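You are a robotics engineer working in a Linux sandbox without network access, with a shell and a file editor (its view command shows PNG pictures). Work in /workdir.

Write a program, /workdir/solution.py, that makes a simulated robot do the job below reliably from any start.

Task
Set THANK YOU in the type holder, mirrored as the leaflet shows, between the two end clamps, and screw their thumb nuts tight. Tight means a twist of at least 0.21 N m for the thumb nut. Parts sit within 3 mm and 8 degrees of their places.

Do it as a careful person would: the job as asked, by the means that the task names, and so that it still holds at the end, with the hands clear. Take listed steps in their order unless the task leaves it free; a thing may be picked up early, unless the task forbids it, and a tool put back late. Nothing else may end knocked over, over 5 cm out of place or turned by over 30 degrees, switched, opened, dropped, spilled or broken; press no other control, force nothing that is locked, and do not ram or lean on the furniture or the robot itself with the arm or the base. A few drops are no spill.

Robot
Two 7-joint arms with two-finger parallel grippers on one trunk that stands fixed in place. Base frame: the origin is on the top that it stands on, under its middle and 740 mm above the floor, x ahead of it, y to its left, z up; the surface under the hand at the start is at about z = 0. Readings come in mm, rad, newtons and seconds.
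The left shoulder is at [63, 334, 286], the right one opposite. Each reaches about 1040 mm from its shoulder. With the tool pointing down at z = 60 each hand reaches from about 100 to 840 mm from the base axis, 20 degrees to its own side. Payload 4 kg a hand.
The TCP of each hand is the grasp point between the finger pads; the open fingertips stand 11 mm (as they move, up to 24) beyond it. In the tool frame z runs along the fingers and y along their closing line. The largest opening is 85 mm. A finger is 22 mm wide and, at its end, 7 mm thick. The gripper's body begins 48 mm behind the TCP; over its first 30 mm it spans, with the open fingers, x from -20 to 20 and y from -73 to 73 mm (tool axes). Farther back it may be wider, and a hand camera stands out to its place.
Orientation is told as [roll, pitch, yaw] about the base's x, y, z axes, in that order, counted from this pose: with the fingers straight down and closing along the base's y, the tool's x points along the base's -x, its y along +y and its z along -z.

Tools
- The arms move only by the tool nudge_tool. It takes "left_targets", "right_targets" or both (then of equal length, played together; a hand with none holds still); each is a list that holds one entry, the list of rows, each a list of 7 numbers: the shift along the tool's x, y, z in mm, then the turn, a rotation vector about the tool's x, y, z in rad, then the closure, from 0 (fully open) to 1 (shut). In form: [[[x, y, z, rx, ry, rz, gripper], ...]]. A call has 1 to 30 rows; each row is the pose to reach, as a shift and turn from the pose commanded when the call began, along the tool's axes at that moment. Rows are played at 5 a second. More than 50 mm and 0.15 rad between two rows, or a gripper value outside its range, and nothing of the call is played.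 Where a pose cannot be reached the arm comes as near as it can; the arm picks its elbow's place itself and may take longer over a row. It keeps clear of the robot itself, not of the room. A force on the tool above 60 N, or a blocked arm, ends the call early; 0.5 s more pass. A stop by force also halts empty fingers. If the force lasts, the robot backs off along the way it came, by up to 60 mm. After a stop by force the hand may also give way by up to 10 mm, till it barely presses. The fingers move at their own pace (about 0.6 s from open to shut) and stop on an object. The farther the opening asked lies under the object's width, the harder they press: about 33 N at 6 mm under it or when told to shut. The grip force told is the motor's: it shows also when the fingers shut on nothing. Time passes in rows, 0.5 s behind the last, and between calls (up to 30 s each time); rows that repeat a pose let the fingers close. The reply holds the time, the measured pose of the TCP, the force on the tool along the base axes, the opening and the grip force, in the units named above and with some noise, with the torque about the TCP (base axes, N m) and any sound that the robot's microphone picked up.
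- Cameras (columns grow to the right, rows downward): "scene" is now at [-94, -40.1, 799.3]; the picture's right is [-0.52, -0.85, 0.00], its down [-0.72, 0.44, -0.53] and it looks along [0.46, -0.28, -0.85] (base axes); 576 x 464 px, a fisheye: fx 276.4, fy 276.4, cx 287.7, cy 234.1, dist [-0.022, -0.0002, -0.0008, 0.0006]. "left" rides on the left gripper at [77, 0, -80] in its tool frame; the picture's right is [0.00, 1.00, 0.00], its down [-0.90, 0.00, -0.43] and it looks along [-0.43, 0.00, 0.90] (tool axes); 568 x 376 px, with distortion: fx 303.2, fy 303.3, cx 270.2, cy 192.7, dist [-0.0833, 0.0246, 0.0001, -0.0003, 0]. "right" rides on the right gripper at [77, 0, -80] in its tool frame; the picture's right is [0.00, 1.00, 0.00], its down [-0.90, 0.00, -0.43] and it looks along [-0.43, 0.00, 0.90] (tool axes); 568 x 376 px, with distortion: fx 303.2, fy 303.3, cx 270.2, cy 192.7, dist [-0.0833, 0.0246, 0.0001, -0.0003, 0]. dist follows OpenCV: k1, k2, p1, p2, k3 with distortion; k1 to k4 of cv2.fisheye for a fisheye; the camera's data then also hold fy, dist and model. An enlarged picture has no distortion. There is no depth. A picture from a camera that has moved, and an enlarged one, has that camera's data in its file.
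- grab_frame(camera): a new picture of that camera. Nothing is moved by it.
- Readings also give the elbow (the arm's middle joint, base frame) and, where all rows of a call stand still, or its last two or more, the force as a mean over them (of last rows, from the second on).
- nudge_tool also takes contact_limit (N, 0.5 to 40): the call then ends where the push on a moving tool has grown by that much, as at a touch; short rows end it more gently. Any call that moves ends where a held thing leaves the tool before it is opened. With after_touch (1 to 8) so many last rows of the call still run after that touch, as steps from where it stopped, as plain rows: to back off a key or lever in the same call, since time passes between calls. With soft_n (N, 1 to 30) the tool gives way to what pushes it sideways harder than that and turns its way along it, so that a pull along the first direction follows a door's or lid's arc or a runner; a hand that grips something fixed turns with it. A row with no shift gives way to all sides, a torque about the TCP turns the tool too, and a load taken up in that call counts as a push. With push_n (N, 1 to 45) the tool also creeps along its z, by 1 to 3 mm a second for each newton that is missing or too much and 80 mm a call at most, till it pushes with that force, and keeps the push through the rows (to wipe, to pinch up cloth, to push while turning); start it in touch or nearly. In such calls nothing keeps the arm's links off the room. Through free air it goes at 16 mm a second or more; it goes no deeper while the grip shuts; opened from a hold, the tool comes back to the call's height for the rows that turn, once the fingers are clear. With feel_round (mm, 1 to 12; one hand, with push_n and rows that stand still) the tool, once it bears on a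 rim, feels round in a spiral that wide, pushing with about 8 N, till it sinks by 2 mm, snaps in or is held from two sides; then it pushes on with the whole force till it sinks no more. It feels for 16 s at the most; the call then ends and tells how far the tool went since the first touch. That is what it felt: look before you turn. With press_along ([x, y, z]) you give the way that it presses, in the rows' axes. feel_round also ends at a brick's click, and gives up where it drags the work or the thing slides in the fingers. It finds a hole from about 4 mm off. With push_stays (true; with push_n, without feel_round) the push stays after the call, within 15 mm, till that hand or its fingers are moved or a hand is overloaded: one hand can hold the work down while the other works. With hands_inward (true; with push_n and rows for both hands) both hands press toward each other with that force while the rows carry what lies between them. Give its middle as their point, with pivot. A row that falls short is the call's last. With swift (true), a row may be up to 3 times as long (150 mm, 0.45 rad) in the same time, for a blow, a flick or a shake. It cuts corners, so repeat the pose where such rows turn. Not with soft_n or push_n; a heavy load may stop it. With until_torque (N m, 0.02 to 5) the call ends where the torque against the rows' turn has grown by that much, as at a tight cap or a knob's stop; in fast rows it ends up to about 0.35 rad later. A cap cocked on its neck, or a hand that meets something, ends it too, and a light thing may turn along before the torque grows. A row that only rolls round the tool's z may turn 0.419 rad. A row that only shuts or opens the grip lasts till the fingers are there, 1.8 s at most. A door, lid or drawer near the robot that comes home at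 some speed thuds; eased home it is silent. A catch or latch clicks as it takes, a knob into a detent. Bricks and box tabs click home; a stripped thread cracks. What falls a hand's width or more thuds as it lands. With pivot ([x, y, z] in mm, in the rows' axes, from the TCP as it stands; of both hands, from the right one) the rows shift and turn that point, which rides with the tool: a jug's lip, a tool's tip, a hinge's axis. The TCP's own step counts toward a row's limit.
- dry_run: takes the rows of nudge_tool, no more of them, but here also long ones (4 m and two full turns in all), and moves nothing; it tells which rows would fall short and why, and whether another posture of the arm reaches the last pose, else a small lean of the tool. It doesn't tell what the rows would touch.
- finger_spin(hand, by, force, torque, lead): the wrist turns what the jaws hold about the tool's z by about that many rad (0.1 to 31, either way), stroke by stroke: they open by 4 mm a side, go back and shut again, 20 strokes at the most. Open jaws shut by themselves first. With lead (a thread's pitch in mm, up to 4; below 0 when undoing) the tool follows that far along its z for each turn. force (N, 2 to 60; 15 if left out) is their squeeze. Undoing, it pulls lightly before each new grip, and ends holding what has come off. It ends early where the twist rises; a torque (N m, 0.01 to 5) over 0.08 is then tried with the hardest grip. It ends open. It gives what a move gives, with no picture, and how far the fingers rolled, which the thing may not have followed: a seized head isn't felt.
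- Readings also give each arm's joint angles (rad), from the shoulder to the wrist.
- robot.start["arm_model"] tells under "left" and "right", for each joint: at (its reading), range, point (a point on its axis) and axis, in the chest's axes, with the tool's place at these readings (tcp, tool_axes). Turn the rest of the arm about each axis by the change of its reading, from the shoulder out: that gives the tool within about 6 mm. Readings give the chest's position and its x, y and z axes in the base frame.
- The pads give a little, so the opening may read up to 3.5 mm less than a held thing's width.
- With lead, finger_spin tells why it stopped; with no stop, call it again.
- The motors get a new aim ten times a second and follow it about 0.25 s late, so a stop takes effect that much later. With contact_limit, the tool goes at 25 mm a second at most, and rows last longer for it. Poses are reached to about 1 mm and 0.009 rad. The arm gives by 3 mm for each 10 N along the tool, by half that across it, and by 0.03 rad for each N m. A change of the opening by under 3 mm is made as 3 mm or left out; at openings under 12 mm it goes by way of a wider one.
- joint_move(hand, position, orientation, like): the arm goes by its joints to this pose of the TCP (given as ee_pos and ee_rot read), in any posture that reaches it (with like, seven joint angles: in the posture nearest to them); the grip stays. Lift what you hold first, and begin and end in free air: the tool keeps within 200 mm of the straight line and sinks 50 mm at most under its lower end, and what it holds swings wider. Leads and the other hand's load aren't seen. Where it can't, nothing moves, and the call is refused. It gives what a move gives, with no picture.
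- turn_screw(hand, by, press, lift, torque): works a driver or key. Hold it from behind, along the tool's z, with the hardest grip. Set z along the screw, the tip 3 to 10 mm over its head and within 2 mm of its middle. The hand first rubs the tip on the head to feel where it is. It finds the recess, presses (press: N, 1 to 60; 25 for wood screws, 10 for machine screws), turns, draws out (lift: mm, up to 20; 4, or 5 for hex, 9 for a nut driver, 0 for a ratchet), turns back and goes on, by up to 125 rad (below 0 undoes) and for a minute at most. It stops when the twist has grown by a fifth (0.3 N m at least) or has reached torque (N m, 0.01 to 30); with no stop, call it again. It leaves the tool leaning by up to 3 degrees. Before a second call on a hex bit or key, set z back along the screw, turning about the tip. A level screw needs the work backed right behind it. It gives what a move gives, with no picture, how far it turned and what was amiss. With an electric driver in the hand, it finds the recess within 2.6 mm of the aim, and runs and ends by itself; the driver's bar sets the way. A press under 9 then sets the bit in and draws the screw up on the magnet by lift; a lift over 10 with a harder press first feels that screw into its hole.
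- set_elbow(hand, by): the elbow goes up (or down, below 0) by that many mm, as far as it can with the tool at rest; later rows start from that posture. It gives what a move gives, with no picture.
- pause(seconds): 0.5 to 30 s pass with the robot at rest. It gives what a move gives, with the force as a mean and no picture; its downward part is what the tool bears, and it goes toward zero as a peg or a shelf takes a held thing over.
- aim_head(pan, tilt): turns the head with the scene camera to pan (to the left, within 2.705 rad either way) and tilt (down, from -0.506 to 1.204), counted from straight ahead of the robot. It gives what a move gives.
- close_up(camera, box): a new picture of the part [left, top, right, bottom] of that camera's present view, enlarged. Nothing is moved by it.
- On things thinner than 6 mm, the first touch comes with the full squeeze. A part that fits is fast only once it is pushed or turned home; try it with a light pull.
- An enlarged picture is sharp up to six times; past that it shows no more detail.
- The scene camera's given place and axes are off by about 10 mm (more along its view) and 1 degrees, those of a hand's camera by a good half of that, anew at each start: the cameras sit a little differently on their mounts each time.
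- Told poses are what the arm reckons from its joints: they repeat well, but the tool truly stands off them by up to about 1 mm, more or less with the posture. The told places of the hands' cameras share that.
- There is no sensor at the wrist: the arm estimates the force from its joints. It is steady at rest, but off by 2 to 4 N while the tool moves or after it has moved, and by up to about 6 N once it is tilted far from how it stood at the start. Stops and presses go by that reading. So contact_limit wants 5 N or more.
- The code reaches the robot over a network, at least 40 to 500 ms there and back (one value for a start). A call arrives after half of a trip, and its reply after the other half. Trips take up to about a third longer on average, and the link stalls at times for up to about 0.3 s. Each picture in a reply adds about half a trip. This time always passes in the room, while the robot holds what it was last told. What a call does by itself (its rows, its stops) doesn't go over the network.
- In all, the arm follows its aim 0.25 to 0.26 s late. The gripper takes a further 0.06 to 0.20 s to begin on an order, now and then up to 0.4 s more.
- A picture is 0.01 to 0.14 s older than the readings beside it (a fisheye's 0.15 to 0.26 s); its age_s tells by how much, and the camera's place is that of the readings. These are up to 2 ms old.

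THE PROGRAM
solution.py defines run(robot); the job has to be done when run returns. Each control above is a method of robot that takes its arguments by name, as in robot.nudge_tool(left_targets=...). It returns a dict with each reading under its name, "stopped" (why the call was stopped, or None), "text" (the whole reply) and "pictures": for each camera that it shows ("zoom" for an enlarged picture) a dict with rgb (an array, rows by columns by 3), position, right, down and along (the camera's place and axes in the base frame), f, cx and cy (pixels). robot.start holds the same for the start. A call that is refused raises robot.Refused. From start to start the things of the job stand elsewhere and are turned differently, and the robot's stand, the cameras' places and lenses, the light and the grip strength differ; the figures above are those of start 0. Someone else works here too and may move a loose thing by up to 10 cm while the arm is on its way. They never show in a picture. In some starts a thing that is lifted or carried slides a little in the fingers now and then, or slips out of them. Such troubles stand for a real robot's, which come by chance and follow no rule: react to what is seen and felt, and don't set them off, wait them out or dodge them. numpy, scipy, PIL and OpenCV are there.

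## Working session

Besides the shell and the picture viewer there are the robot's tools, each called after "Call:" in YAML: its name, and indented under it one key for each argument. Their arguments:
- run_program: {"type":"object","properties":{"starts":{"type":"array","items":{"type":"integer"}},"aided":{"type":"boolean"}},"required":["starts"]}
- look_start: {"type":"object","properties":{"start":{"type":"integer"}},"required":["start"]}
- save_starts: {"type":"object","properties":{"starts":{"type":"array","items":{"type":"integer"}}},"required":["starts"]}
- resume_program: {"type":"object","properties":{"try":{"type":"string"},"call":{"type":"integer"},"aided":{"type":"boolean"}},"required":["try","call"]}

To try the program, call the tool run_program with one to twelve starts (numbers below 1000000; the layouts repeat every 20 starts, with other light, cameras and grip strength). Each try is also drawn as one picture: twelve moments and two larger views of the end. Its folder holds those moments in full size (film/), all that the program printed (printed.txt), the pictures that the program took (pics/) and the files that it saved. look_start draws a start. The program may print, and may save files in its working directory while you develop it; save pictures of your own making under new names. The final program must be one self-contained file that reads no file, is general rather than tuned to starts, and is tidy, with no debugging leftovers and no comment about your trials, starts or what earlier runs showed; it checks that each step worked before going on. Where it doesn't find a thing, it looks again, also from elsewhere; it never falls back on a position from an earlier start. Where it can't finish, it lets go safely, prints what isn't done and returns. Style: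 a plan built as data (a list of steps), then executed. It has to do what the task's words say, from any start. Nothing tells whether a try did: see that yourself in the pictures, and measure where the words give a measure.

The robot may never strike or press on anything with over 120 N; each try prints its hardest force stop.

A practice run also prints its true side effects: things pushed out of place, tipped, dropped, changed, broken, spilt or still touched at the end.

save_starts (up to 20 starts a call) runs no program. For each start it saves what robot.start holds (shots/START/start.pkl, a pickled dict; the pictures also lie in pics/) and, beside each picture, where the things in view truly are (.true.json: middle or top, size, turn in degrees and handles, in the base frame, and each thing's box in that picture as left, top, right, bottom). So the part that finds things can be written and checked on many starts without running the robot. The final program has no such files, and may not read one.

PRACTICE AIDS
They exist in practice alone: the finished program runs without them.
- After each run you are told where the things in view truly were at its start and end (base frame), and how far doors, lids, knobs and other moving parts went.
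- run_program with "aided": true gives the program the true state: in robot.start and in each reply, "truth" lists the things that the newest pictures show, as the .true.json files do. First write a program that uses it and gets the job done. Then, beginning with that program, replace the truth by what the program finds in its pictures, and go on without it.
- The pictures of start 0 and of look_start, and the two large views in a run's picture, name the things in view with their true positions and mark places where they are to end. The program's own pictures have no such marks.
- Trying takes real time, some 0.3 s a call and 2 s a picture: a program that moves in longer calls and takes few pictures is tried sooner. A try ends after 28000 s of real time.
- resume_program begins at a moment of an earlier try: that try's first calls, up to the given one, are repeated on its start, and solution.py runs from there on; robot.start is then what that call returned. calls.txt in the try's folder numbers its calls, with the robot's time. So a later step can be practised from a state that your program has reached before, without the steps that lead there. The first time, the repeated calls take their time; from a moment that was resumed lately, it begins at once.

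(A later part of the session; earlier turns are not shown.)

View /workdir/tmp/m.png

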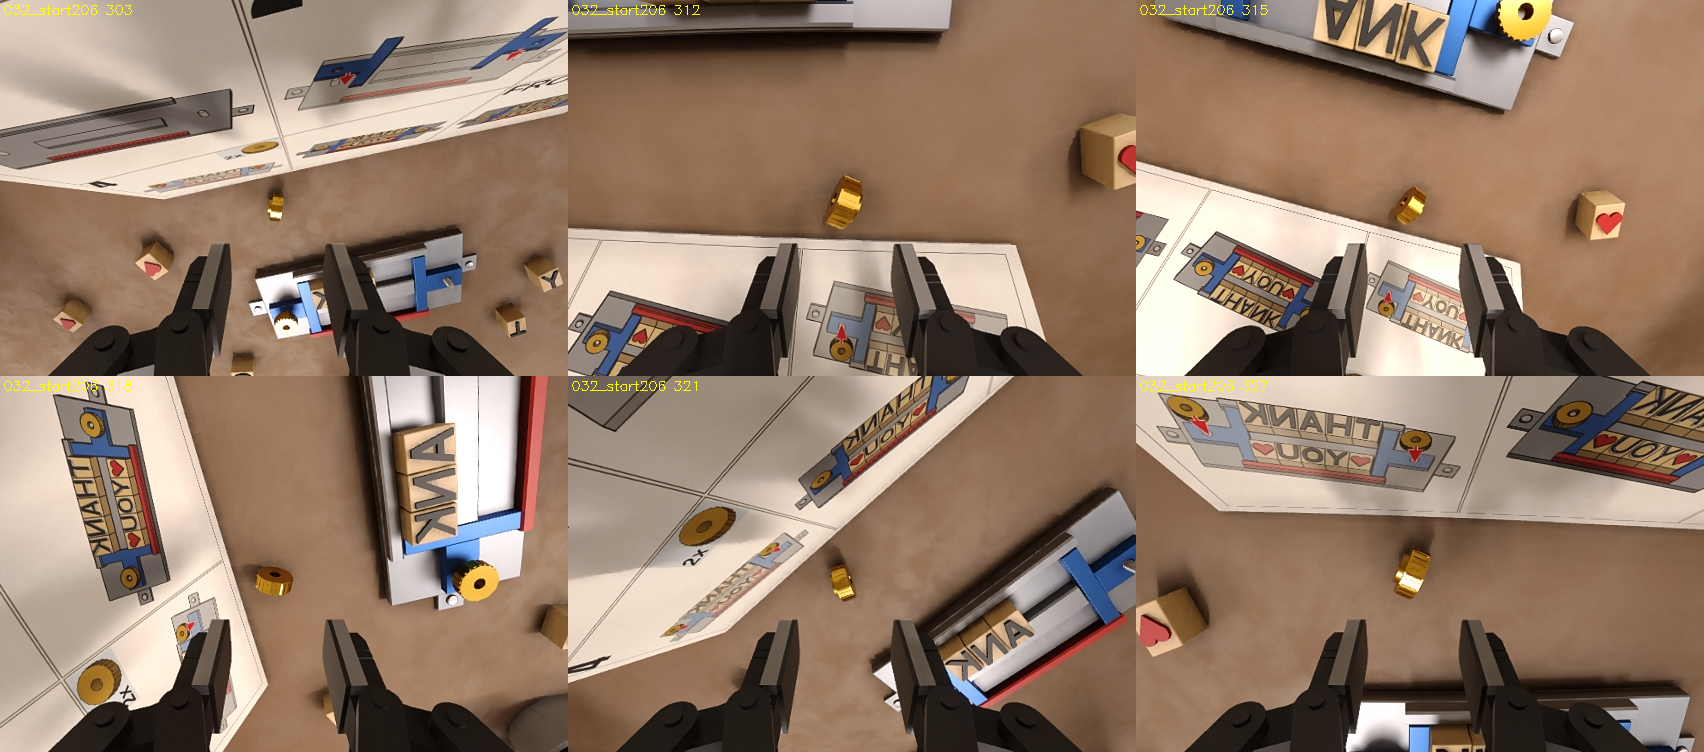

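```bash
cd /workdir; cat src/d_room.py
```

```text
# ---------------------------------------------------------------------------------- planning

HOLDER_BOXES = [(0, 0, 124, 56, PLATE_TOP), (0, 0, 142, 11, PLATE_TOP), (0, 0, 59, 12, RAIL_TOP),
                (0, 50, 78, 5, RAIL_TOP), (0, -50, 78, 5, RAIL_TOP),
                (STUD_X, 0, 4, 4, STUD_TOP), (-STUD_X, 0, 4, 4, STUD_TOP)]
TABLE_CELLS = grid(np.arange(-550, 551, 50), np.arange(-350, 351, 50), 15).reshape(-1, 3)
FREE_SPOTS = grid(np.arange(-300, 301, 60), np.arange(-250, 111, 60)).reshape(-1, 3)
PITCHES = np.arange(-9, 10) * 0.1
DEPTHS = [9.5, 4.5, 3.5, 2.5, 0.8, -3]  # how far the fingertips may reach down past the middle of a part
SHIFTS = [-4.5, 0, 3]  # and how far aside, so that they also clear the table when it has been turned over
RESTS = [(360, HIGH), (460, HIGH), (350, 450), (245, 135)]  # radius from the shoulder, and height
TABLE = Solid(frame(z=-50), (2000, 2000, 50))
SPARE = np.array([0.06, 0.06, 0.06, 0.06, 0.06, 0.25, 0.06])  # from the joints' ends; a straight wrist flips over
WALL_MARGIN = 32.0  # the elbow is thicker than the links
PLAY = 10.0  # the fingers open by this much more than a part is wide


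@dataclass(eq=False)
class Hold:
    arm: Arm
    part: Part
    grip: np.ndarray  # the hand's frame in the part's
    width: float
    stance: np.ndarray  # the part's frame over a spot, as near to upright as this hold can lay it down

    @property
    def held(self):
        return Part(self.part.kind, self.arm.hand @ inv(self.grip))

    @property
    def rights(self):
        return self.stance[2, 2] > self.part.place[2, 2] + 0.01

    @property
    def bites(self):
        """Whether the pads reach far enough.  A nut that they grip short of its middle is squeezed out."""
        return self.part.kind != "nut" or apply(inv(self.grip), (0, 0, DISC))[2] + tip_depth(self.width) > -2

    def pose(self, place):
        return self.arm.unwound(place @ self.grip)

    def fingers(self):
        return hand_balls(round(self.width + PLAY))

    def balls(self):
        corners = Part(self.part.kind, inv(self.grip)).corners()
        return np.vstack([self.fingers(), np.c_[corners, np.zeros(len(corners))]])


def effort(hold, goal):
    """A rough measure in seconds, by which plain, near and well seen holds come first."""
    arm, pick, put = hold.arm, hold.pose(hold.part.place), hold.pose(goal)
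    outward = max(0, *(pose[4] * np.cos(arm.polar(pose)[3]) for pose in (pick, put)))  # it straightens the wrist
    awkwardness = 8 * max(abs(pick[4]), abs(put[4])) + 20 * outward ** 2 + 3 * max(map(arm.strain, (pick, put))) ** 2
    return travel(arm.pose, above(pick), above(put)) + awkwardness + hold.part.seen_from / 300


def paths(arm, start, end):
    """Paths between two poses: the plain arc, if possible with the hand upright, then short and low detours."""
    start, end = arm.polar(start), arm.polar(end)
    upright = [np.r_[polar[:4], 0] for polar in (start, end) if abs(polar[4]) > 0.25]
    if upright and max(map(arm.strain, arm.poses(upright))) < 1:
        yield arm.arcs([start, *upright, end])
    yield arm.arcs([start, end])
    dice = np.random.default_rng(0)

    def raised(polar, height):
        return np.r_[polar[:2], max(polar[2], height), polar[3:]]

    def astray(share):
        polar = dice.normal(start + (end - start) * share, (0.2, 90, 0, 1, 0.15))
        return np.r_[polar[:2], CARRY + (HIGH + 30 - CARRY) * dice.random() ** 2, polar[3:]]

    detours = [[np.r_[start[:3], end[3:]]], [np.r_[end[:3], start[3:]]], [raised(end, start[2])],
               [raised(start, end[2])], [raised(start, HIGH), raised(end, HIGH)]]
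    detours += [[np.r_[polar[0], radius, 135, roll, 0] for polar in (start, end)]
                for radius in (225, 245) for roll in (start[3], end[3], -2, -1, 0, 1, 2)]
    detours += [[astray(0.5)] for _ in range(100)] + [[astray(0.15), astray(0.85)] for _ in range(400)]
    yield from sorted((arm.arcs([start, *vias, end]) for vias in detours
                       if all(arm.strain(via) < 1 for via in arm.poses(vias))),
                      key=lambda path: len(path) + path[:, 2].max() / 5)


class Room:
    """What is known of the table, and the ways that the arms can take over it."""

    def __init__(self, arms):
        self.arms = arms
        self.fixed = POST + [arm.column for arm in arms]
        self.holder, self.furniture = None, []
        self.loose, self.placed = [], {}
        self.unseen, self.lost_at = np.ones(len(TABLE_CELLS), bool), None
        self.barred, self.spent = [], []  # poses that did not work out, and spots to which the part has been moved
        self.dead_ends = 0  # how often no hold has been found for the part

    @property
    def obstacles(self):
        return self.fixed + self.furniture

    def furnish(self, views):
        leaflet, _ = max((find_leaflet(view, self.holder) for view in views), key=lambda found: found[1])
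        wall, _ = max((find_wall(view, self.holder) for view in views), key=lambda found: found[1])
        sheet = leaflet @ frame(0, -7, 0, pi / 2, -pi / 3)
        self.furniture = [Solid(sheet @ frame(150, 0, -20), (150, 210, 20), 8),
                          Solid(leaflet @ frame(0, 155, 125), (210, 35, 130), 8),
                          Solid(wall @ frame(0, 200 - WALL_MARGIN, 500), (2000, 200, 1000))]

    def relax(self):
        """Forgets what did not work out, and gives up the margin round the leaflet."""
        self.barred, self.spent = [], []
        self.dead_ends += 1
        for solid in self.furniture:
            solid.radius = 0

    def holder_solids(self):
        return [Solid(self.holder @ frame(x, y, top / 2), (a, b, top / 2)) for x, y, a, b, top in HOLDER_BOXES]

    @property
    def known(self):
        return [*self.loose, *self.placed.values()]

    def neighbours(self, place, but=None):
        """The low things round a place."""
        parts = [part for part in self.known if part is not but and apart(part.place, place) < 150]
        return [solid for part in parts for solid in part.solids()] + self.holder_solids()

    def parts(self, kind):
        return [part for part in self.loose if part.kind == kind]

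    def on_holder(self, place):
        x, y, _ = apply(inv(self.holder), place[:3, 3])
        return abs(x) < 128 and abs(y) < 60

    def is_free(self, spot, radius, but=None):
        return clearance(np.r_[spot[:2, 3], 5, radius], self.neighbours(spot, but) + self.obstacles) > 0

    # What the pictures show

    def in_sight(self, eye, points, solids, radius=0.0):
        """For each point, whether a cone of that radius from the eye to it is clear of the solids."""
        points = np.reshape(points, (-1, 1, 3))
        lengths = norm(points - eye, axis=-1, keepdims=True)
        shares = 45 / lengths + (1 - 45 / lengths) * np.linspace(0, 1, 24)[:, None]
        rays = eye + shares * (points - eye)
        return np.all([(solid.distance(rays) > radius * shares[..., 0]).all(1) for solid in solids], axis=0)

    def shows(self, eye, points, screens=()):
        """For each point, whether it can be seen.  It may lie within the margin round the leaflet."""
        return self.in_sight(eye, points, [*screens, *self.fixed], 12) & self.in_sight(eye, points, self.furniture, -12)

    def in_plain_view(self, view, points, solids):
        points = np.reshape(points, (-1, 3))
        around = points[:, None] + grid([-25, 25], [-25, 25]).reshape(-1, 3)
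        sharp = norm(points - view.eye, axis=1) ** 2 / view.eye[2] < 1.9 * view.picture["f"]
        return sharp & np.isfinite(view.colours(around)).all((1, 2)) & self.in_sight(view.eye, points, solids, 20)

    def notice(self, view, base, screens=None):
        """Takes the parts in a picture into the list.  Given what may screen parts, strikes out the missing."""
        solids = (screens or []) + self.obstacles
        if screens:
            self.unseen &= ~self.in_plain_view(view, apply(base, TABLE_CELLS), solids)
            self.loose = [part for part in self.loose if not self.in_plain_view(view, part.middle, solids)[0]
                          or part.stray and agreement(view, part) > 0]
        seen = [part for part in self.loose if part.stray]
        for _, part in sorted((hit for family in FAMILIES for hit in match(view, base, family)),
                              key=lambda hit: -hit[0]):
            if not any(part.overlaps(other) for other in seen):
                seen.append(part)
                if not self.on_holder(part.place) and self.in_sight(view.eye, part.middle, solids)[0]:
                    self.enter(part, view)

    def enter(self, part, view):
        part.seen_from = norm(view.eye - part.middle)
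        same = [other for other in self.loose if part.overlaps(other) or
                other.kind == part.kind and apart(part.place, other.place) < 30]
        if all(part.seen_from < max(other.seen_from, 300) for other in same):
            self.loose = [other for other in self.loose if other not in same] + [part]

    def suspects(self, view, base, kind, screens):
        """Points at which a picture shows the material of a kind of part, though no part is known there."""
        points = blobs(view, base, SHAPES[kind].material, self.known)
        return list(points[self.shows(view.eye, points, screens)])

    def lose(self, place):
        """Marks the table round a place as to be looked at anew."""
        self.lost_at = np.r_[place[:2, 3], 15]
        self.unseen |= norm(apply(self.holder, TABLE_CELLS) - self.lost_at, axis=1) < 150

    # Ways

    def easy(self, arm, joints, path, spare, others=(), elbow_free=False):
        """For each pose of a path, whether the joints are so far off their ends and the links are clear."""
        postures, links = arm.follow(joints, path, elbow_free)
        least_gap = 0 if elbow_free else 8
        off_ends = (arm.spare(postures) > np.minimum(spare, arm.spare(joints) - 0.03)).all(1)
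        solids = [solid for solid in (*self.obstacles, *others) if solid is not arm.column]
        gaps = np.min([solid.distance(links[..., :3]).min(1) for solid in solids], axis=0) - LINK
        return off_ends & (gaps > least_gap) & (np.abs(postures[:, 2] - joints[2]) < 0.8)

    def way(self, arm, start, end, balls, others=()):
        """The poses of the quickest clear way between two, or None."""
        solids = [*self.obstacles, *others, *(solid for part in self.loose if part.stray for solid in part.solids())]
        margin = min(20, clearance(place_balls([start, end], balls), solids) - 1)
        clear = (path for path in paths(arm, start, end) if clearance(place_balls(path, balls), solids) > margin
                 and clearance(place_balls(subdivide([start, *path], 15), balls), solids) > margin)
        joints = arm.posture(start)
        return next((path for path in clear if self.easy(arm, joints, path, SPARE, others)[1:].all()), None)

    def way_on(self, arm, end, balls):
        """The way from where an arm stands.  If it is hemmed in where it rests, it first goes back as it came."""
        path = self.way(arm, arm.pose, end, balls)
        if path is None and arm.way_back:
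            onward = self.way(arm, arm.way_back[-1], end, balls)
            return None if onward is None else np.vstack([arm.way_back, onward])
        return path

    def allows(self, arm, poses, balls, margin):
        """Whether the arm can go straight through the poses."""
        if max(map(arm.strain, poses)) > 1:
            return False
        if any(arm is other and travel(poses[0], pose) < 0.15 for other, pose in self.barred):
            return False
        if clearance(place_balls(np.linspace(poses[0], poses[-1], 5), balls), self.obstacles) < margin:
            return False
        joints = arm.posture(poses[0])
        return ((arm.spare(joints) > SPARE + 0.03).all()
                and self.easy(arm, joints, np.array(poses), np.minimum(SPARE, 0.1)).all())

    def fits(self, hold, place, low_things=()):
        """Whether the hand can come down to the part, or with it, at that place."""
        pose = hold.pose(place)
        return (clearance(place_balls(np.linspace(pose, above(pose), 7), hold.fingers()), low_things) > 0.9
                and self.allows(hold.arm, [above(pose), pose], hold.fingers(), 4 if self.dead_ends < 2 else -4))

    def holds(self, part):
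        """The holds by which a part can be taken and put in place."""
        if not part.is_plain:
            return
        shape, low_things = part.shape, self.neighbours(part.place, part)
        for arm, (line, width, direct) in itertools.product(self.arms, shape.grasps):
            hold = Hold(arm, part, line @ frame(z=tip_depth(width) - shape.depth), width, np.eye(4))
            if direct and self.fits(hold, part.place, low_things):
                yield hold

    def any_holds(self, part):
        """The holds by which a part can be taken and laid down on the table, however it lies."""
        low_things = self.neighbours(part.place, part)
        level = [(line, width) for line, width, _ in part.shape.grasps if abs((part.place @ line)[2, 1]) < 0.02]
        for arm, (line, width), pitch in itertools.product(self.arms, level, PITCHES):
            *middle, lean = pose_of(part.place @ line)
            turns = [turn for turn in wrap(np.arange(4) * pi / 2 - lean) if abs(pitch + turn) < PITCHES[-1] + 0.01]
            turn = max(turns, key=lambda turn: (frame(pitch=lean + turn) @ inv(line))[2, 2] - abs(turn) / 10)
            stance = Part(part.kind, frame(pitch=lean + turn) @ rigid((0, 0, 0), line[:3, :3].T)).lowered(0)
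            plain = [(depth, 0) for depth in DEPTHS if depth <= part.shape.depth]
            for depth, shift in itertools.product(DEPTHS, SHIFTS) if abs(turn) > 1 else plain:
                tips = frame(*middle) @ frame(shift * np.sign(pitch), 0, 11 * abs(np.sin(pitch)) - depth, 0, pitch)
                hold = Hold(arm, part, inv(part.place) @ tips @ frame(z=tip_depth(width)), width, stance)
                on_table = place_balls([hold.pose(part.lowered(0)), hold.pose(stance)], hold.fingers())
                if hold.bites and clearance(on_table, [TABLE]) > 1.5 and self.fits(hold, part.place, low_things):
                    yield hold
                    break

    def goals(self, hold, step):
        """The frames in which the hold can put its part in place."""
        symmetry = hold.part.shape.symmetry
        for yaw in np.arange(symmetry) * 2 * pi / symmetry:
            goal = hold.arm.holder @ frame(*step.place) @ frame(yaw=yaw)
            if step.action != "screw" or 0.6 < hold.arm.polar(hold.pose(goal))[3] < 2.2:
                yield goal

    def spots(self, hold, but=None):
        """Frames on the table in which the hold's part can be laid down."""
        places = [hold.arm.holder @ frame(*spot) for spot in FREE_SPOTS]
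        return [place @ frame(yaw=yaw) @ hold.stance for place in places if self.is_free(place, 70, but)
                for yaw in np.arange(0.2, 2 * pi, pi / 3)]

    def can_carry(self, hold, goal):
        arm, pick, put = hold.arm, above(hold.pose(hold.part.place)), above(hold.pose(goal))
        return self.fits(hold, goal) and self.way(arm, pick, put, hold.balls()) is not None

    def can_fetch(self, hold):
        return self.way_on(hold.arm, above(hold.pose(hold.part.place)), hold.fingers()) is not None

    def is_handy(self, part, step):
        """Whether a part can with ease be put in place from where it lies, or else be turned more upright."""
        if part.tilt > 0.02:
            return any(hold.rights for hold in self.any_holds(part))
        return part.kind != step.kind or any(
            self.can_carry(hold, goal) for hold in self.holds(part)
            if not hold.arm.strain(hold.pose(part.place)) for goal in self.goals(hold, step))

    def transfer(self, parts, step):
        """A hold by which one of the parts can be put in place, and its goal."""
        transfers = [(hold, goal) for part in parts for hold in self.holds(part) for goal in self.goals(hold, step)]
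        can_fetch = cache(self.can_fetch)
        return next(((hold, goal) for hold, goal in sorted(transfers, key=lambda transfer: effort(*transfer))
                     if can_fetch(hold) and self.can_carry(hold, goal)), None)

    def relocation(self, parts, step):
        """A hold by which one of the parts can be laid where it is handier, and its goal."""
        holds = sorted((hold for part in parts for hold in self.any_holds(part)),
                       key=lambda hold: effort(hold, hold.part.place) - 30 * hold.rights)
        for hold in filter(self.can_fetch, holds[:30]):
            spots = [spot for spot in self.spots(hold, hold.part) if hold.arm.strain(hold.pose(spot)) < 0.6
                     and (hold.rights or all(apart(spot, other) > 90 for other in self.spent))]
            handy = (spot for spot in sorted(spots, key=lambda spot: effort(hold, spot)) if self.fits(hold, spot)
                     and (hold.rights or self.is_handy(Part(hold.part.kind, spot), step)))
            for spot in itertools.islice(handy, 5):
                if self.can_carry(hold, spot):
                    return hold, spot
        return None

    def plan(self, step):
        """A hold, the part's goal, and whether that is its place in the holder and not just a handier one."""
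        parts = [part for part in self.parts(step.kind) if self.on_holder(part.place)] or self.parts(step.kind)
        crowd = [other for other in self.loose
                 if other not in parts and any(apart(other.place, part.place) < 70 for part in parts)]
        for method, choice in ((self.transfer, parts), (self.relocation, parts), (self.relocation, crowd)):
            found = method(choice, step)
            if found:
                return *found, method == self.transfer
        return None

    def outlooks(self, point, heights):
        """Arms and poses from which a hand's camera has the point in the middle, the upright and near first."""
        choices = [(arm, arm.unwound(frame(*point[:2], 0, yaw, pitch) @ frame(39 - 0.48 * height, 0, height)))
                   for arm in self.arms for height in heights for yaw in np.arange(0, 2 * pi, pi / 6)
                   for pitch in (0, -0.35, 0.4, -0.55, 0.8)]
        for arm, pose in sorted(choices, key=lambda choice: travel(choice[0].pose, choice[1]) + 100 * abs(choice[1][4])):
            if self.shows(apply(frame(*pose), CAMERA), point)[0] and self.allows(arm, [pose], hand_balls(FULL_OPENING), 20):
                yield arm, pose

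    def rests(self, arm):
        """Poses in which an arm can wait, as far as it can swing to either side; the handiest first."""
        start, _, _, roll, _ = arm.polar(arm.pose)
        found = []
        for sense in (1, -1):
            for bearing in np.arange(start + sense * 0.125, sense * 2.9, sense * 0.25):
                poses = arm.poses([(bearing, radius, z, np.clip(roll, -1.5, 1.5), 0) for radius, z in RESTS])
                poses = [pose for pose in poses if self.allows(arm, [pose], hand_balls(FULL_OPENING), 20)]
                if not poses:
                    break
                found += [pose for pose in poses if abs(apply(inv(self.holder), pose[:3])[0]) < 800]
        return sorted(found, key=lambda pose: travel(arm.pose, pose) + norm(pose[:2] - arm.shoulder[:2]) / 200
                      - norm(pose[:2] + arm.shoulder[:2] * (-1, 1)) / 100)
```

```bash
cd /workdir; cat src/a_head.py
```

```text
"""Sets THANK YOU in the type holder, between the end clamps, and screws the thumb nuts tight.

Lengths are in mm and angles in rad.  A frame is a 4 x 4 matrix; a pose is (x, y, z, yaw, pitch).
The holder's frame has x to the right as seen from the red rail, and y from the red rail to the
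grey one.  A part's frame lies in its underside: under the middle of a block, with y toward the
top of its letter, and under the hole of a nut or clamp, with x from a clamp's bar to its tab.
The hand's frame lies in the TCP, with z toward the wrist, y along the closing line and the camera
on the side of -x.
"""
import itertools
from contextlib import suppress
from dataclasses import dataclass
from functools import cache, cached_property

import cv2
import numpy as np
from numpy import pi
from numpy.linalg import inv, norm
from scipy.ndimage import gaussian_filter1d
from scipy.optimize import least_squares
from scipy.spatial.transform import Rotation

# ---------------------------------------------------------------------------------- the job

PLATE_TOP, RAIL_TOP, STUD_TOP = 12.0, 22.0, 34.5
STUD_X, ROW_Y = 100.0, 28.4
COLUMNS = [-48.7 + 24.2 * k for k in range(5)]
THREAD_LEAD = 1.25
# The squeeze (N) and the twist (N m) of each spell of turning a nut.  Weak fingers slip short of the first twist.
SPINS = [(15, 0.35)] + [(40, 0.35)] * 3 + [(40, 0.28)] * 3


@dataclass(frozen=True)
class Step:
    action: str
    kind: str
    place: tuple  # x, y, z and yaw in the holder's frame

    def __str__(self):
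        return f"{self.action} the {self.kind} at x {self.place[0]:.0f}, y {self.place[1]:.0f}"


PLAN = [
    Step("hang", "clamp", (-STUD_X, 0, PLATE_TOP, pi)),
    Step("hang", "clamp", (STUD_X, 0, PLATE_TOP, 0)),
    *[Step("set", kind, (x, y, PLATE_TOP, 0))
      for y, row in ((ROW_Y, ("K", "N", "A", "H", "T")), (-ROW_Y, ("heart", "U", "O", "Y", "heart")))
      for x, kind in zip(COLUMNS, row)],
    Step("screw", "nut", (-STUD_X, 0, RAIL_TOP, 0)),
    Step("screw", "nut", (STUD_X, 0, RAIL_TOP, 0)),
]


class Setback(Exception):
    """A step did not work, and may be tried again."""


class Impasse(Exception):
    """The job cannot be finished."""


# ---------------------------------------------------------------------------------- geometry

def frame(x=0.0, y=0.0, z=0.0, yaw=0.0, pitch=0.0):
    """The frame of a pose, or the frames of arrays of them."""
    c, s, cp, sp = np.cos(yaw), np.sin(yaw), np.cos(pitch), np.sin(pitch)
    cells = np.broadcast_arrays(c * cp, -s, c * sp, x, s * cp, c, s * sp, y, -sp, 0, cp, z, 0, 0, 0, 1)
    return np.stack(cells, -1).reshape(cells[0].shape + (4, 4)).astype(float)


def rigid(shift, rotation):
    result = np.eye(4)
    result[:3, :3], result[:3, 3] = rotation, shift
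    return result


def twist(vector):
    """The frame of a shift and a rotation vector."""
    return rigid(vector[:3], cv2.Rodrigues(np.asarray(vector[3:6], float))[0])


def untwist(matrix):
    return np.r_[matrix[:3, 3], Rotation.from_matrix(matrix[:3, :3]).as_rotvec()]


def pose_of(matrix):
    yaw = np.arctan2(-matrix[0, 1], matrix[1, 1])
    return np.r_[matrix[:3, 3], yaw, np.arctan2(-matrix[2, 0], matrix[2, 2])]


def apply(matrix, points):
    return np.asarray(points, float) @ matrix[:3, :3].T + matrix[:3, 3]


def wrap(angle, period=2 * pi):
    return (angle + period / 2) % period - period / 2


def grid(xs, ys, z=0.0):
    x, y = np.meshgrid(xs, ys)
    return np.stack([x, y, np.full(x.shape, z)], -1)


def apart(a, b):
    """The distance between two frames as seen from above."""
    return norm(a[:2, 3] - b[:2, 3])


@dataclass
class Solid:
    """A box with rounded edges; with two sizes of zero, a rod."""
    place: np.ndarray
    half: tuple
    radius: float = 0.0

    def distance(self, points):
        beyond = np.abs((points - self.place[:3, 3]) @ self.place[:3, :3]) - self.half
        return norm(np.maximum(beyond, 0), axis=-1) + np.minimum(beyond.max(-1), 0) - self.radius


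def rod(start, end, radius):
    start, end = np.asarray(start, float), np.asarray(end, float)
    dx, dy, dz = end - start
    place = frame(*(start + end) / 2, np.arctan2(dy, dx), np.arctan2(np.hypot(dx, dy), dz))
    return Solid(place, (0, 0, norm(end - start) / 2), radius)


def clearance(balls, solids):
    """The least gap between balls (x, y, z, radius) and solids."""
    return min(((s.distance(balls[..., :3]) - balls[..., 3]).min() for s in solids), default=np.inf)


# ---------------------------------------------------------------------------------- the parts

# Colour weights that are higher inside an outline than outside; ANY takes any change of colour.
INK, BLUE, RED, GREY, ANY = (0, -1, 0), (-1, 0, 1), (1, -1, 0), (-0.5, 0, 1), (0, 0, 0)


def arc(x, y, radius, start, end, count=7):
    angles = np.radians(np.linspace(start, end, count))
    return list(zip(x + radius * np.cos(angles), y + radius * np.sin(angles)))


def both_sides(right_half):
    return right_half + [(-x, y) for x, y in reversed(right_half)]


def edge_points(lines, top, foot, colour, spacing=1.0):
    """Rows of x, y, outward normal, top height, foot height and colour weights along polylines.

    The inside lies to the left of a line.  Where the face under an edge is turned to the camera,
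    the outline is seen at the foot; with a foot of nan such an edge is left out.
    """
    rows = []
    for line in lines:
        for a, b in itertools.pairwise(np.array(line, float)):
            length = norm(b - a)
            if length > 0.3:
                along, count = (b - a) / length, max(1, round(length / spacing) - 1)
                for offset in (np.arange(count) - (count - 1) / 2) * length / (count + 1):
                    rows.append([*((a + b) / 2 + offset * along), along[1], -along[0], top, foot, *colour])
    return np.array(rows)


def closed(polygons):
    return [polygon + polygon[:1] for polygon in polygons]


def prism(outline, bottom, top, bare_bottom=(), bare_top=()):
    """Rows of a point on a prism and its outward normal, as long as the area that it stands for.

    The bare polygons are left out of its ends.
    """
    rows = []
    for z, sense, bare in ((bottom, -1, bare_bottom), (top, 1, bare_top)):
        polygons = [np.float32(polygon) for polygon in (outline, *bare)]
        rows += [(x, y, z, 0, 0, 4 * sense) for x, y in itertools.product(np.arange(-43.01, 44, 2), repeat=2)
                 if sum(cv2.pointPolygonTest(polygon, (x, y), False) > 0 for polygon in polygons) % 2]
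    for a, b in itertools.pairwise(np.array(outline + outline[:1], float)):
        along, up = int(norm(b - a) / 2) + 1, int((top - bottom) / 2)
        dx, dy = (b - a) / along * (top - bottom) / up
        rows += [(*(a + (b - a) * (i + 0.5) / along), bottom + (top - bottom) * (k + 0.5) / up, dy, -dx, 0)
                 for i in range(along) for k in range(up)]
    return np.array(rows)


@dataclass
class Shape:
    family: str
    polygons: list  # the figure that is seen from above
    height: float
    edges: np.ndarray
    material: str
    skin: np.ndarray  # the surface on which the material shows
    boxes: list  # x of the middle, half length and half width of what it fills
    grasps: list  # a frame with y along the closing line, the width there, and whether it can be put in so
    depth: float  # how far the fingertips reach down past its middle when it is put in
    symmetry: int = 1


def grasps(height, *lines):
    """Both ways of gripping along each level line (x, yaw, width, direct), and from top to underside."""
    frames = [(frame(x, 0, height / 2, yaw), width, direct) for x, yaw, width, direct in lines]
    frames.append((twist((0, 0, height / 2, pi / 2, 0, 0)), height, False))
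    return [(line @ frame(yaw=yaw), width, direct) for line, width, direct in frames for yaw in (0, pi)]


def block(*polygons, family="letter", symmetry=1):
    feet = edge_points([[(11.35, -15), (11.35, 15)], [(-11.35, 15), (-11.35, -15)]], np.nan, 0, ANY, 2)
    edges = np.vstack([edge_points(closed(polygons), 28.6, 26.3, INK), feet])
    skin = prism(both_sides([(12, -16), (12, 16)]), 0, 26.3, bare_top=polygons)
    return Shape(family, polygons, 28.6, edges, "wood", skin, [(0, 12, 16)],
                 grasps(28.6, (0, 0, 32, True), (0, pi / 2, 24, False)), 0.8, symmetry)


def stadium(radius):
    return both_sides(arc(0, -3, radius, -90, 0) + arc(0, 3, radius, 0, 90))


CLAMP = [[(-39, -44), (-25, -44), (-25, -13), (18, -13), (18, 13), (-25, 13), (-25, 44), (-39, 44)]]
NUT, BOSS = [arc(0, 0, 14.3, 0, 360, 37)], [arc(0, 0, 8, 0, 360, 25)]
DISC = 9.0  # the height of the middle of a nut's disc, which stands on its boss
SHAPES = {
    "T": block(both_sides([(2, -13), (2, 9), (10, 9), (10, 13)])),
    "H": block(both_sides([(6, -2), (6, -13), (10, -13), (10, 13), (6, 13), (6, 2)]), symmetry=2),
    "A": block(both_sides([(4.1, -7), (5.8, -13), (10, -13), (2.65, 13)]),
               [(0, 7.1), (2.9, -3), (-2.9, -3)]),
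    "N": block([(-10, -13), (-5.2, -13), (6, 5.4), (6, -13), (10, -13), (10, 13), (5.2, 13),
                (-6, -5.4), (-6, 13), (-10, 13)], symmetry=2),
    "K": block([(-10, -13), (-5.15, -13), (2.85, -0.65), (6, -3.9), (6, -13), (10, -13), (10, 13),
                (6, 13), (6, 2.3), (-4.35, 13), (-10, 13), (-0.25, 2.65)]),
    "Y": block(both_sides([(2, -13), (2, -1.3), (10, 13), (5.4, 13), (0, 3.2)])),
    "O": block(stadium(10), stadium(6)[::-1], symmetry=2),
    "U": block(both_sides(arc(0, -3, 10, -90, 0) + [(10, 13), (6, 13)] + arc(0, -3, 6, 0, -90))),
    "heart": block(both_sides([(0, -10.3)] + arc(4.8, 3.9, 5.25, -40, 156, 11)), family="heart"),
    "clamp": Shape("clamp", CLAMP, 10.0,
                   np.vstack([edge_points(closed(CLAMP), 9.8, np.nan, BLUE, 2),
                              edge_points([arc(0, 0, 4.6, 360, 0, 25)], 10, 10, ANY)]),
                   "blue", prism(*CLAMP, 0, 10), [(-32, 7, 44), (-3.5, 21.5, 13)],
                   grasps(10, (0, 0, 26, True), (-10.5, pi / 2, 57, False)), 2.5),
    "nut": Shape("nut", NUT, 14.0, edge_points(NUT + [arc(0, 0, 4.3, 360, 0, 37)], 14, 14, ANY, 3),
                 "brass", np.vstack([prism(*NUT, 4, 14, bare_bottom=BOSS), prism(*BOSS, 0, 4, bare_top=BOSS)]),
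                 [(0, 14.3, 6), (0, 10, 10), (0, 6, 14.3)],
                 grasps(14, *[(0, k * pi / 4, 28.5, True) for k in range(4)]), 3.5, 40),
}

PLATE_CORNERS = [[(s * x, s * y) for x, y in corner] for s in (1, -1) for corner in (
    [(84, -55.4), (124, -55.4), (124, -16)], [(124, 16), (124, 55.4), (84, 55.4)])]
HOLDER_EDGES = np.vstack([
    edge_points(PLATE_CORNERS, 11.6, np.nan, GREY, 3),
    edge_points([[(-77, -55.1), (77, -55.1)], [(77, -44.75), (-77, -44.75)]], 20.5, np.nan, RED, 3),
    edge_points([[(77.8, -53.4), (77.8, -46.2)], [(-77.8, -46.2), (-77.8, -53.4)]], RAIL_TOP, np.nan, RED),
])


@dataclass(eq=False)
class Part:
    kind: str
    place: np.ndarray
    seen_from: float = 0.0  # the distance of the camera that saw it
    stray: bool = False  # it may lie in any way, and was not found by the figure on its top

    @property
    def shape(self):
        return SHAPES[self.kind]

    @property
    def middle(self):
        return apply(self.place, (0, 0, self.shape.height / 2))

    @property
    def tilt(self):
        return np.arccos(np.clip(self.place[2, 2], -1, 1))

    @property
    def is_plain(self):
        """Whether it stands upright and its kind is sure.  A stray block has yet to be read."""
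        return self.tilt < 0.02 and not (self.stray and self.shape.material == "wood")

    def corners(self, margin=0.0):
        """Points on the edges of its top and its underside."""
        return apply(self.place, [(x + u * (a + margin), v * (b + margin), z) for x, a, b in self.shape.boxes
                                  for u in (-1, 0, 1) for v in (-1, 0, 1) for z in (-margin, self.shape.height + margin)])

    def solids(self):
        half = self.shape.height / 2
        return [Solid(self.place @ frame(x, 0, half), (a, b, half)) for x, a, b in self.shape.boxes]

    def overlaps(self, other):
        return apart(self.place, other.place) < 70 and min(
            solid.distance(a.middle) for a, b in ((self, other), (other, self)) for solid in b.solids()) < 9

    def lowered(self, level):
        """Its frame when it is lowered till it touches that level."""
        return frame(z=level - self.corners()[:, 2].min()) @ self.place

    def is_at(self, goal):
        shift = untwist(inv(goal) @ self.place)
        turn = wrap(shift[5], 2 * pi / self.shape.symmetry)
        return norm(shift[:3]) < 3 and abs(turn) < 0.12 and self.tilt < 0.12


def stray(kind, place, level):
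    """A stray part.  If it is close to the table's level, it is taken to lie there."""
    part = Part(kind, place, stray=True)
    if part.corners()[:, 2].min() < level + 5:
        part.place = part.lowered(level)
    return part
```

```bash
cd /workdir; cat src/c_arm.py; cat build.sh; cat src/z_debug.py
```

```text
# ---------------------------------------------------------------------------------- the arms

TOOL_AXES = np.diag([-1.0, 1, -1, 1])
FULL_OPENING, WRIST, LINK, CAMERA = 85, 309.0, 48.0, (-77, 0, 80)
ROWS, STRIDE, TURN = 20, 45.0, 0.14
CARRY, HIGH = 92.0, 330.0  # heights of the TCP that clear the parts, and the leaflet
POST = [rod((0, 0, -40), (0, 0, 10), 42), rod((0, 0, 0), (0, 0, 70), 34), Solid(frame(-19, 0, 103), (91, 25, 9)),
        rod((-5, 0, 100), (-150, 0, 760), 22)]


def tip_depth(opening):
    """How far the fingertips stand beyond the TCP."""
    return 24 - 13 * (opening / FULL_OPENING) ** 3


@cache
def hand_balls(opening):
    """Balls (x, y, z, radius) that fill the hand, in its frame."""
    tip, half = -tip_depth(opening), opening / 2
    side = [(x, half + 3.5, tip + 3.5, 3.5) for x in (-7.5, 0, 7.5)]
    side += [(x, half + 6, tip + z, 6) for x in (-5, 5) for z in (13, 24)]
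    side += [(0, half + 12, tip + 42, 15), (0, 53, 63, 20), (0, 22, 63, 20), (-50, 22, 160, 28)]
    middle = [(0, 0, z, 46) for z in (115, 165, 215, 265)] + [(32, 0, 110, 30), (-50, 0, 110, 28), (-85, 0, 95, 26)]
    return np.array(side + [(x, -y, z, radius) for x, y, z, radius in side] + middle, float)


def place_balls(poses, balls):
    """The balls of a hand at each of the poses."""
    frames = frame(*np.reshape(poses, (-1, 5)).T)
    centres = balls[:, :3] @ frames[:, :3, :3].transpose(0, 2, 1) + frames[:, None, :3, 3]
    return np.concatenate([centres, np.broadcast_to(balls[:, 3:], centres.shape[:2] + (1,))], -1)


def subdivide(poses, stride):
    """Poses along the straight lines through the given ones, without the first."""
    path = []
    for a, b in itertools.pairwise(poses):
        count = int(max(norm((b - a)[:3]) / stride, norm((b - a)[3:]) / TURN)) + 1
        path += [a + (b - a) * k / count for k in range(1, count + 1)]


def travel(*poses):
    """The time that the way through the poses takes."""
    return sum(np.hypot(norm((b - a)[:3]) / 225, norm((b - a)[3:]) / 0.7) for a, b in itertools.pairwise(poses))


def above(pose, height=None):
    """The pose drawn back along the fingers till the TCP is at that height, or clear of the parts."""
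    height = height or max(CARRY, pose[2] + 40)
    return pose_like(frame(*pose) @ frame(z=(height - pose[2]) / np.cos(pose[4])), pose)


def pose_like(matrix, near):
    """The pose of a frame, with the count of turns in its yaw as in another pose."""
    pose = pose_of(matrix)
    pose[3] = near[3] + wrap(pose[3] - near[3])
    return pose


class Arm:
    def __init__(self, robot, name):
        self.robot, self.name = robot, name
        start = robot.start
        model, chest = start["arm_model"][name], rigid(start["chest position"], np.array(start["chest axes"]).T)
        self.points, self.axes = apply(chest, model["point"]), np.array(model["axis"]) @ chest[:3, :3].T
        self.zero, self.limits = np.array(model["at"]), np.array(model["range"])
        self.limits[[1, 5], 0] = 0  # neither the upper arm nor the wrist is to bend backward
        self.home = chest @ rigid(model["tcp"], np.array(model["tool_axes"]).T) @ TOOL_AXES
        self.senses = np.sign([self.axes[0, 2], self.axes[6] @ self.home[:3, 2]])
        self.shoulder = np.r_[self.points[0, :2], self.points[1, 2]]
        self.column = rod((*self.shoulder[:2], 0), self.shoulder, 50)
        self.mount, self.holder = np.eye(4), None
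        self.opening, self.way_back = FULL_OPENING, []
        self.read(start)

    # Its geometry

    def polar(self, pose):
        """The wrist's bearing and radius from the shoulder, the TCP's height, the roll and the pitch.

        The roll is about how far the last joint stands from its middle.
        """
        x, y = pose[:2] + WRIST * np.sin(pose[4]) * np.array([np.cos(pose[3]), np.sin(pose[3])]) - self.shoulder[:2]
        return np.array([np.arctan2(y, x), np.hypot(x, y), pose[2], pose[3] - np.arctan2(y, x) - pi, pose[4]])

    def poses(self, polars):
        bearing, radius, z, roll, pitch = np.transpose(polars)
        yaw, lean = bearing + pi + roll, WRIST * np.sin(pitch)
        return np.stack([self.shoulder[0] + radius * np.cos(bearing) - lean * np.cos(yaw),
                         self.shoulder[1] + radius * np.sin(bearing) - lean * np.sin(yaw), z, yaw, pitch], -1)

    def arcs(self, polars):
        """Poses a row apart on the arcs through polar poses, without the first."""
        path = []
        for a, b in itertools.pairwise(polars):
            steps = np.diff(self.poses(np.linspace(a, b, 9)), axis=0) * 8
            count = int(max(norm(steps[:, :3], axis=1).max() / STRIDE, norm(steps[:, 3:], axis=1).max() / TURN)) + 1
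            path.append(self.poses(np.linspace(a, b, count + 1)[1:]))
        return np.vstack(path)

    def unwound(self, matrix, roll=0.0):
        """The pose of a frame, with the count of turns that leaves the roll near the given one."""
        return pose_like(matrix, (0, 0, 0, self.polar(pose_of(matrix))[0] + pi + roll))

    def strain(self, pose):
        """0 well inside the arm's range, and 1 at its end."""
        _, radius, z, roll, pitch = self.polar(pose)
        span = np.hypot(radius, z + WRIST * np.cos(pitch) - self.shoulder[2])
        return max(0, (310 - span) / 45, (span - 680) / 40, (abs(roll) - 2.6) / 0.38)

    def forward(self, joints):
        """The hand's frame, and a point and the axis of each joint."""
        moved, points, axes = np.eye(4), [], []
        for point, axis, angle in zip(self.points, self.axes, joints - self.zero):
            points.append(apply(moved, point))
            axes.append(moved[:3, :3] @ axis)
            turn = cv2.Rodrigues(axis * angle)[0]
            moved = moved @ rigid(point - turn @ point, turn)
        return moved @ self.home, np.array(points), np.array(axes)

    def toward(self, joints, target, elbow_free=False):
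        """The joints after their least move toward a frame, and balls that fill the links."""
        hand, points, axes = self.forward(joints)
        error = np.r_[(target - hand)[:3, 3] / 1000, cv2.Rodrigues(target[:3, :3] @ hand[:3, :3].T)[0].ravel()]
        jacobian = np.r_[np.cross(axes, hand[:3, 3] - points).T / 1000, axes.T] * [1, 1, elbow_free, 1, 1, 1, 1]
        change = jacobian.T @ np.linalg.solve(jacobian @ jacobian.T + 1e-5 * np.eye(6), error)
        centres = np.r_[np.linspace(points[1], points[3], 7)[1:], np.linspace(points[3], points[5], 6)[1:]]
        return joints + change / max(1, 2 * norm(change)), np.c_[centres, np.full(len(centres), LINK)]

    def posture(self, pose):
        """The joints for a pose with the elbow at its highest."""
        bearing, _, _, roll, _ = self.polar(pose)
        joints = np.array([self.senses[0] * bearing, 0.6, 0, 1.7, 0, 0.85, self.senses[1] * roll])
        for _ in range(8):
            joints, _ = self.toward(joints, frame(*pose))
        return joints

    def swivel(self, joints):
        """How far the elbow is turned from its highest place, round the line from shoulder to wrist."""
        shoulder, elbow, wrist = self.forward(joints)[1][[1, 3, 5]]
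        normal = np.cross(elbow - shoulder, wrist - shoulder)
        return np.arcsin(min(1, abs(normal[2]) / norm(normal) * norm(wrist - shoulder) / norm((wrist - shoulder)[:2])))

    def spare(self, joints):
        return np.minimum(joints - self.limits[:, 0], self.limits[:, 1] - joints)

    def follow(self, joints, path, elbow_free=False):
        """For each pose of a path, the joints, and balls that fill the links."""
        postures, links = [], []
        for target in frame(*path.T):
            for _ in range(2):
                joints, balls = self.toward(joints, target, elbow_free)
            postures.append(joints)
            links.append(balls)
        return np.array(postures), np.array(links)

    def solids(self, pose=None):
        """What the arm fills now, or would fill at a pose."""
        hand, points, _ = self.forward(self.joints if pose is None else self.posture(pose))
        return [rod(points[1], points[3], LINK), rod(points[3], points[5], LINK),
                *(Solid(hand @ frame(*ball[:3]), (0, 0, 0), ball[3]) for ball in hand_balls(round(self.width)))]

    # Its controls

    def read(self, reply, aim=None):
        """Takes in a reply.  Rows count from the commanded frame, which is kept track of as aim."""
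        self.joints = np.array(reply[f"{self.name}_joint angles"])
        self.width = reply[f"{self.name}_width"]
        self.hand = rigid(reply[f"{self.name}_ee_pos"],
                          Rotation.from_euler("xyz", reply[f"{self.name}_ee_rot"]).as_matrix())
        error = np.full(6, np.inf) if aim is None else untwist(inv(aim) @ self.hand)
        if norm(error[:3]) > 5 or norm(error[3:]) > 0.03:
            self.aim, self.sureness = self.hand, 1
        else:
            self.sureness = min(self.sureness + 1, 6)
            self.aim = aim @ twist(error / self.sureness)
        self.pose = self.unwound(self.aim, self.senses[1] * self.joints[6])

    def rows(self, poses):
        origin = inv(self.aim @ TOOL_AXES)
        return [[*map(float, untwist(origin @ frame(*pose) @ TOOL_AXES)), float(1 - self.opening / FULL_OPENING)]
                for pose in poses]

    def nudge(self, rows, aim=None, **options):
        """Plays the rows.  Returns why they were not played to their end, or None."""
        reply = self.robot.nudge_tool(**{f"{self.name}_targets": [rows]}, **options)
        hindrance = reply["stopped"] or ("out of reach" if "out of reach" in reply["text"] else None)
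        self.read(reply, None if hindrance else aim)
        return hindrance

    def stay(self, count=1, **options):
        return self.nudge([[0, 0, 0, 0, 0, 0, float(1 - self.opening / FULL_OPENING)]] * count,
                          None if options else self.aim, **options)

    def play(self, path, **options):
        self.way_back = []
        return self.nudge(self.rows(path), frame(*path[-1]), **options)

    def move(self, *poses, stride=STRIDE, **options):
        """Goes through the poses on straight lines.  Returns why it ended early, or None."""
        path = subdivide([self.pose, *poses], stride)
        for stretch in np.array_split(path, (len(path) - 1) // ROWS + 1):
            hindrance = self.play(stretch, **options)
            if hindrance:
                return hindrance
        return None

    def go(self, *poses):
        hindrance = self.move(*poses)
        if hindrance:
            raise Setback(f"the {self.name} arm did not get through: {hindrance}")

    def feel(self, *poses):
        """Goes slowly.  Returns whether it got there without being stopped by a touch."""
        return not self.move(*poses, stride=4, contact_limit=14)

    def set_opening(self, opening):
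        self.opening = opening
        self.stay()

    def would_pass(self, path):
        reply = self.robot.dry_run(**{f"{self.name}_targets": [self.rows(path)]})
        return "fall short" not in reply["text"]

    def raise_elbow(self):
        self.read(self.robot.set_elbow(hand=self.name, by=300), self.aim)

    def unfold(self, pose):
        """Goes by its joints into the plain posture for an upright pose."""
        with suppress(self.robot.Refused):
            self.read(self.robot.joint_move(hand=self.name, position=pose[:3].tolist(),
                                            orientation=[0, 0, float(wrap(pose[3]))], like=self.posture(pose).tolist()))

    def spin(self, force, torque):
        """Turns what is between the fingers down its thread.  Returns whether it came tight."""
        reply = self.robot.finger_spin(hand=self.name, by=31, lead=THREAD_LEAD, force=force, torque=torque)
        self.read(reply)
        return "torque asked" in (reply["stopped"] or "")

    def look(self):
        return View(self.robot.grab_frame(camera=self.name)["pictures"][self.name], self.mount)


#!/bin/sh
cd /workdir
cat src/[a-e]_*.py > solution.py
cp solution.py sol.py
if [ "$1" = dbg ]; then cat src/z_debug.py >> solution.py; fi


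# ================================================================ debug wrapper (not part of the final file)
import time as _time, pickle as _pickle, traceback as _tb
np.set_printoptions(suppress=True, linewidth=220, precision=2)
_T0 = _time.time(); _run = run; _S = {'n': 0, 't': 0, 'pics': []}
import builtins as _b
_F = []
def _out(*a):
    if not _F: _F.append(open('log.txt', 'w'))
    _b.print(*a, file=_F[0], flush=True)
def _log(*a): _out(f"[{_S['n']} t{_S['t']:.0f} r{_time.time()-_T0:.0f}]", *a)
def print(*a):
    _out(*a)
    if not str(a[0]).startswith(('Done', 'Not done', 'Setback: test')): _b.print(_S['n'], str(a[0])[:100])
_LIMIT = 1800; _NOSPIN = True; _DROP = 0.6
class _Abort(BaseException): pass
class _Spy:
    def __init__(s, r): s._r = r; s.start = r.start; s.Refused = r.Refused
    def __getattr__(s, name):
        f = getattr(s._r, name)
        def g(**k):
            if _S['t'] > _LIMIT or _S.get('stop'): raise _Abort()
            t = _time.time(); r = f(**k); _S['n'] += 1; _S['t'] = r.get('t', _S['t']); dt = round(_time.time() - t, 1)
            h = k.get('hand') or ('left' if 'left_targets' in k else 'right')
            if name in ('grab_frame', 'close_up'):
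                _S['pics'].append((_S['n'], list(r['pictures'].values())[0], k['camera'], r.get('truth')))
            elif name == 'dry_run':
                if 'fall short' in r['text']: _log('dry', r['text'])
            elif f'{h}_ee_pos' in r:
                rows = k.get(f'{h}_targets', [[]])[0]
                extra = [l for l in r['text'].split('\n') if not l.startswith(('t:', 'left_', 'right_', 'chest', 'head pan', 'left joints allow', 'right joints allow'))]
                _log(name[:5], h[0], len(rows), {a: b for a, b in k.items() if a not in ('hand', 'like', 'position', 'orientation') and 'targets' not in a} or '', r[f'{h}_ee_pos'], r[f'{h}_ee_rot'], 'F', r[f'{h}_force'], 'w', r[f'{h}_width'], 'q', np.array(r[f'{h}_joint angles']), dt, extra or '')
                if 'left the tool' in r['text']:
                    _b.print(_S['n'], 'SLIP', h, r[f'{h}_ee_pos'])
            return r
        return g
def _wrap(owner, name, show):
    f = getattr(owner, name) if not isinstance(owner, dict) else owner[name]
    def g(*a, **k):
        t = _time.process_time(); r = f(*a, **k)
        try:
            m = show(r, *a, **k)
            if m is not None: _log(name, m, f'cpu {_time.process_time()-t:.1f}')
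        except Exception: _tb.print_exc()
        return r
    if isinstance(owner, dict): owner[name] = g
    else: setattr(owner, name, g)
def _p(m): return pose_of(m)[:4]
_wrap(globals(), 'fit', lambda r, view, edges, guess, spread, *a: f"share {r[1]:.2f} n {len(r[2])} d {untwist(inv(guess) @ r[0])*[1,1,1,57.3,57.3,57.3]} at {_p(r[0])}")
_wrap(globals(), 'calibrate', lambda r, *a: f"mount {untwist(r[0])*[1,1,1,57.3,57.3,57.3]} holder {_p(r[1])*[1,1,1,57.3]} err {r[2]:.2f}")
_wrap(globals(), 'find_leaflet', lambda r, v, h: f"{_p(inv(h) @ r[0])} {r[1]:.2f}")
_wrap(globals(), 'find_wall', lambda r, v, h: f"{_p(inv(h) @ r[0])} {r[1]:.2f}")
_seen = set()
def _notice(r, room, view, base, screens=None):
    new = [p for p in room.loose if id(p) not in _seen]; _seen.update(map(id, new)); _keep.extend(new)
    return ' '.join(f"{p.kind}{np.round(_p(p.place)[[0,1,3]]*[1,1,57.3]).astype(int).tolist()}" for p in new) + ' | ' + ' '.join(sorted(p.kind for p in room.loose)) + f' unseen {room.unseen.sum()}'
_keep = []
_wrap(Room, 'notice', _notice)
_wrap(Room, 'plan', lambda r, room, step: f"{step}: " + (f"{r[0].arm.name} {'final' if r[2] else 'RELOC'} pick {r[0].pose(r[0].part.place)} put {r[0].pose(r[1])}" if r else 'NONE'))
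_wrap(Job, 'lower', lambda r, job, goal, *o: f"{o} -> {r:.1f}" + (f" part {untwist(inv(goal) @ job.hold.arm.hand @ inv(job.hold.grip))*[1,1,1,57.3,57.3,57.3]}"))
_wrap(Job, '__init__', lambda r, job, robot: _S.update(job=job))
_wrap(globals(), 'locate', lambda r, views, kind, point, *a: f"{kind} {len(views)} views seed {point} -> {r[0].middle} z-axis {r[0].place[:3,2]} x-axis {r[0].place[:3,0]} filled {r[1]:.2f} truth {_near(r[0].middle)}")
_wrap(globals(), 'blobs', lambda r, *a: f"{len(r)} {np.round(r[:5,:2]).tolist()}")
def _near(p):
    T = _S['pics'][-1][3]; T = T['things'] if isinstance(T, dict) else T
    if not T: return None
    t = min(T, key=lambda t: norm(np.array(t['centre']) - p)); return t['name'], t['centre'], t['yaw'], t.get('tilt')
_search = Job.search
def _search2(job, kind, count):
    _log('SEARCH', kind, count)
    return _search(job, kind, count)
Job.search = _search2
_examine = Job.examine
def _examine2(job, kind, point, **k):
    _log('EXAMINE', kind, point); _S['exams'] = _S.get('exams', 0) + 1
    if _S['exams'] > 22: raise _Abort()
    return _examine(job, kind, point, **k)
Job.examine = _examine2
if _NOSPIN:
    _sighting = Job.sighting
    Arm.spin = lambda arm, *a: True
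    Job.sighting = lambda job, view, kind, goal: _sighting(job, view, kind, goal @ frame(z=7.5 * (kind == 'nut')))
if _DROP:
    PLAN = PLAN[:5] + PLAN[-2:]
    _follow = Job.follow
    def _follow2(job, arm, path):
        if 'dice' not in _S: _S['dice'] = np.random.default_rng(int(abs(job.robot.start['left_ee_pos'][0]) * 10)); _S['dropped'] = set()
        key = len(job.room.placed)
        if job.hold and job.hold.arm is arm and key not in _S['dropped'] and len(path) > 2:
            _S['dropped'].add(key)
            if _S['dice'].random() < _DROP:
                k = int(_S['dice'].integers(max(2, len(path) // 2), len(path) + 1)); c = max(0, k - 5)
                if c: _follow(job, arm, path[:c])
                rows = arm.rows(path[c:k])
                for row in rows[-3:]: row[6] = 0.4
                arm.nudge(rows); arm.set_opening(0)
                _b.print(_S['n'], 'TESTDROP', job.hold.part.kind, apply(inv(job.room.holder), arm.pose[:3]).round()); _log('TESTDROP')
                raise Setback('test')
        return _follow(job, arm, path)
    Job.follow = _follow2
def run(robot):
    try: _run(_Spy(robot))
    except _Abort: _log('ABORTED')
    except Exception: _tb.print_exc()
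    finally:
        j = _S.get('job'); _pickle.dump((_S['pics'], {**{a.name: (a.mount, a.holder) for a in j.arms}, 'scene': (j.scene_mount, j.room.holder)}), open('pics.pkl', 'wb')); _log('end'); _b.print('end', _S['n'], _S['t'])
```

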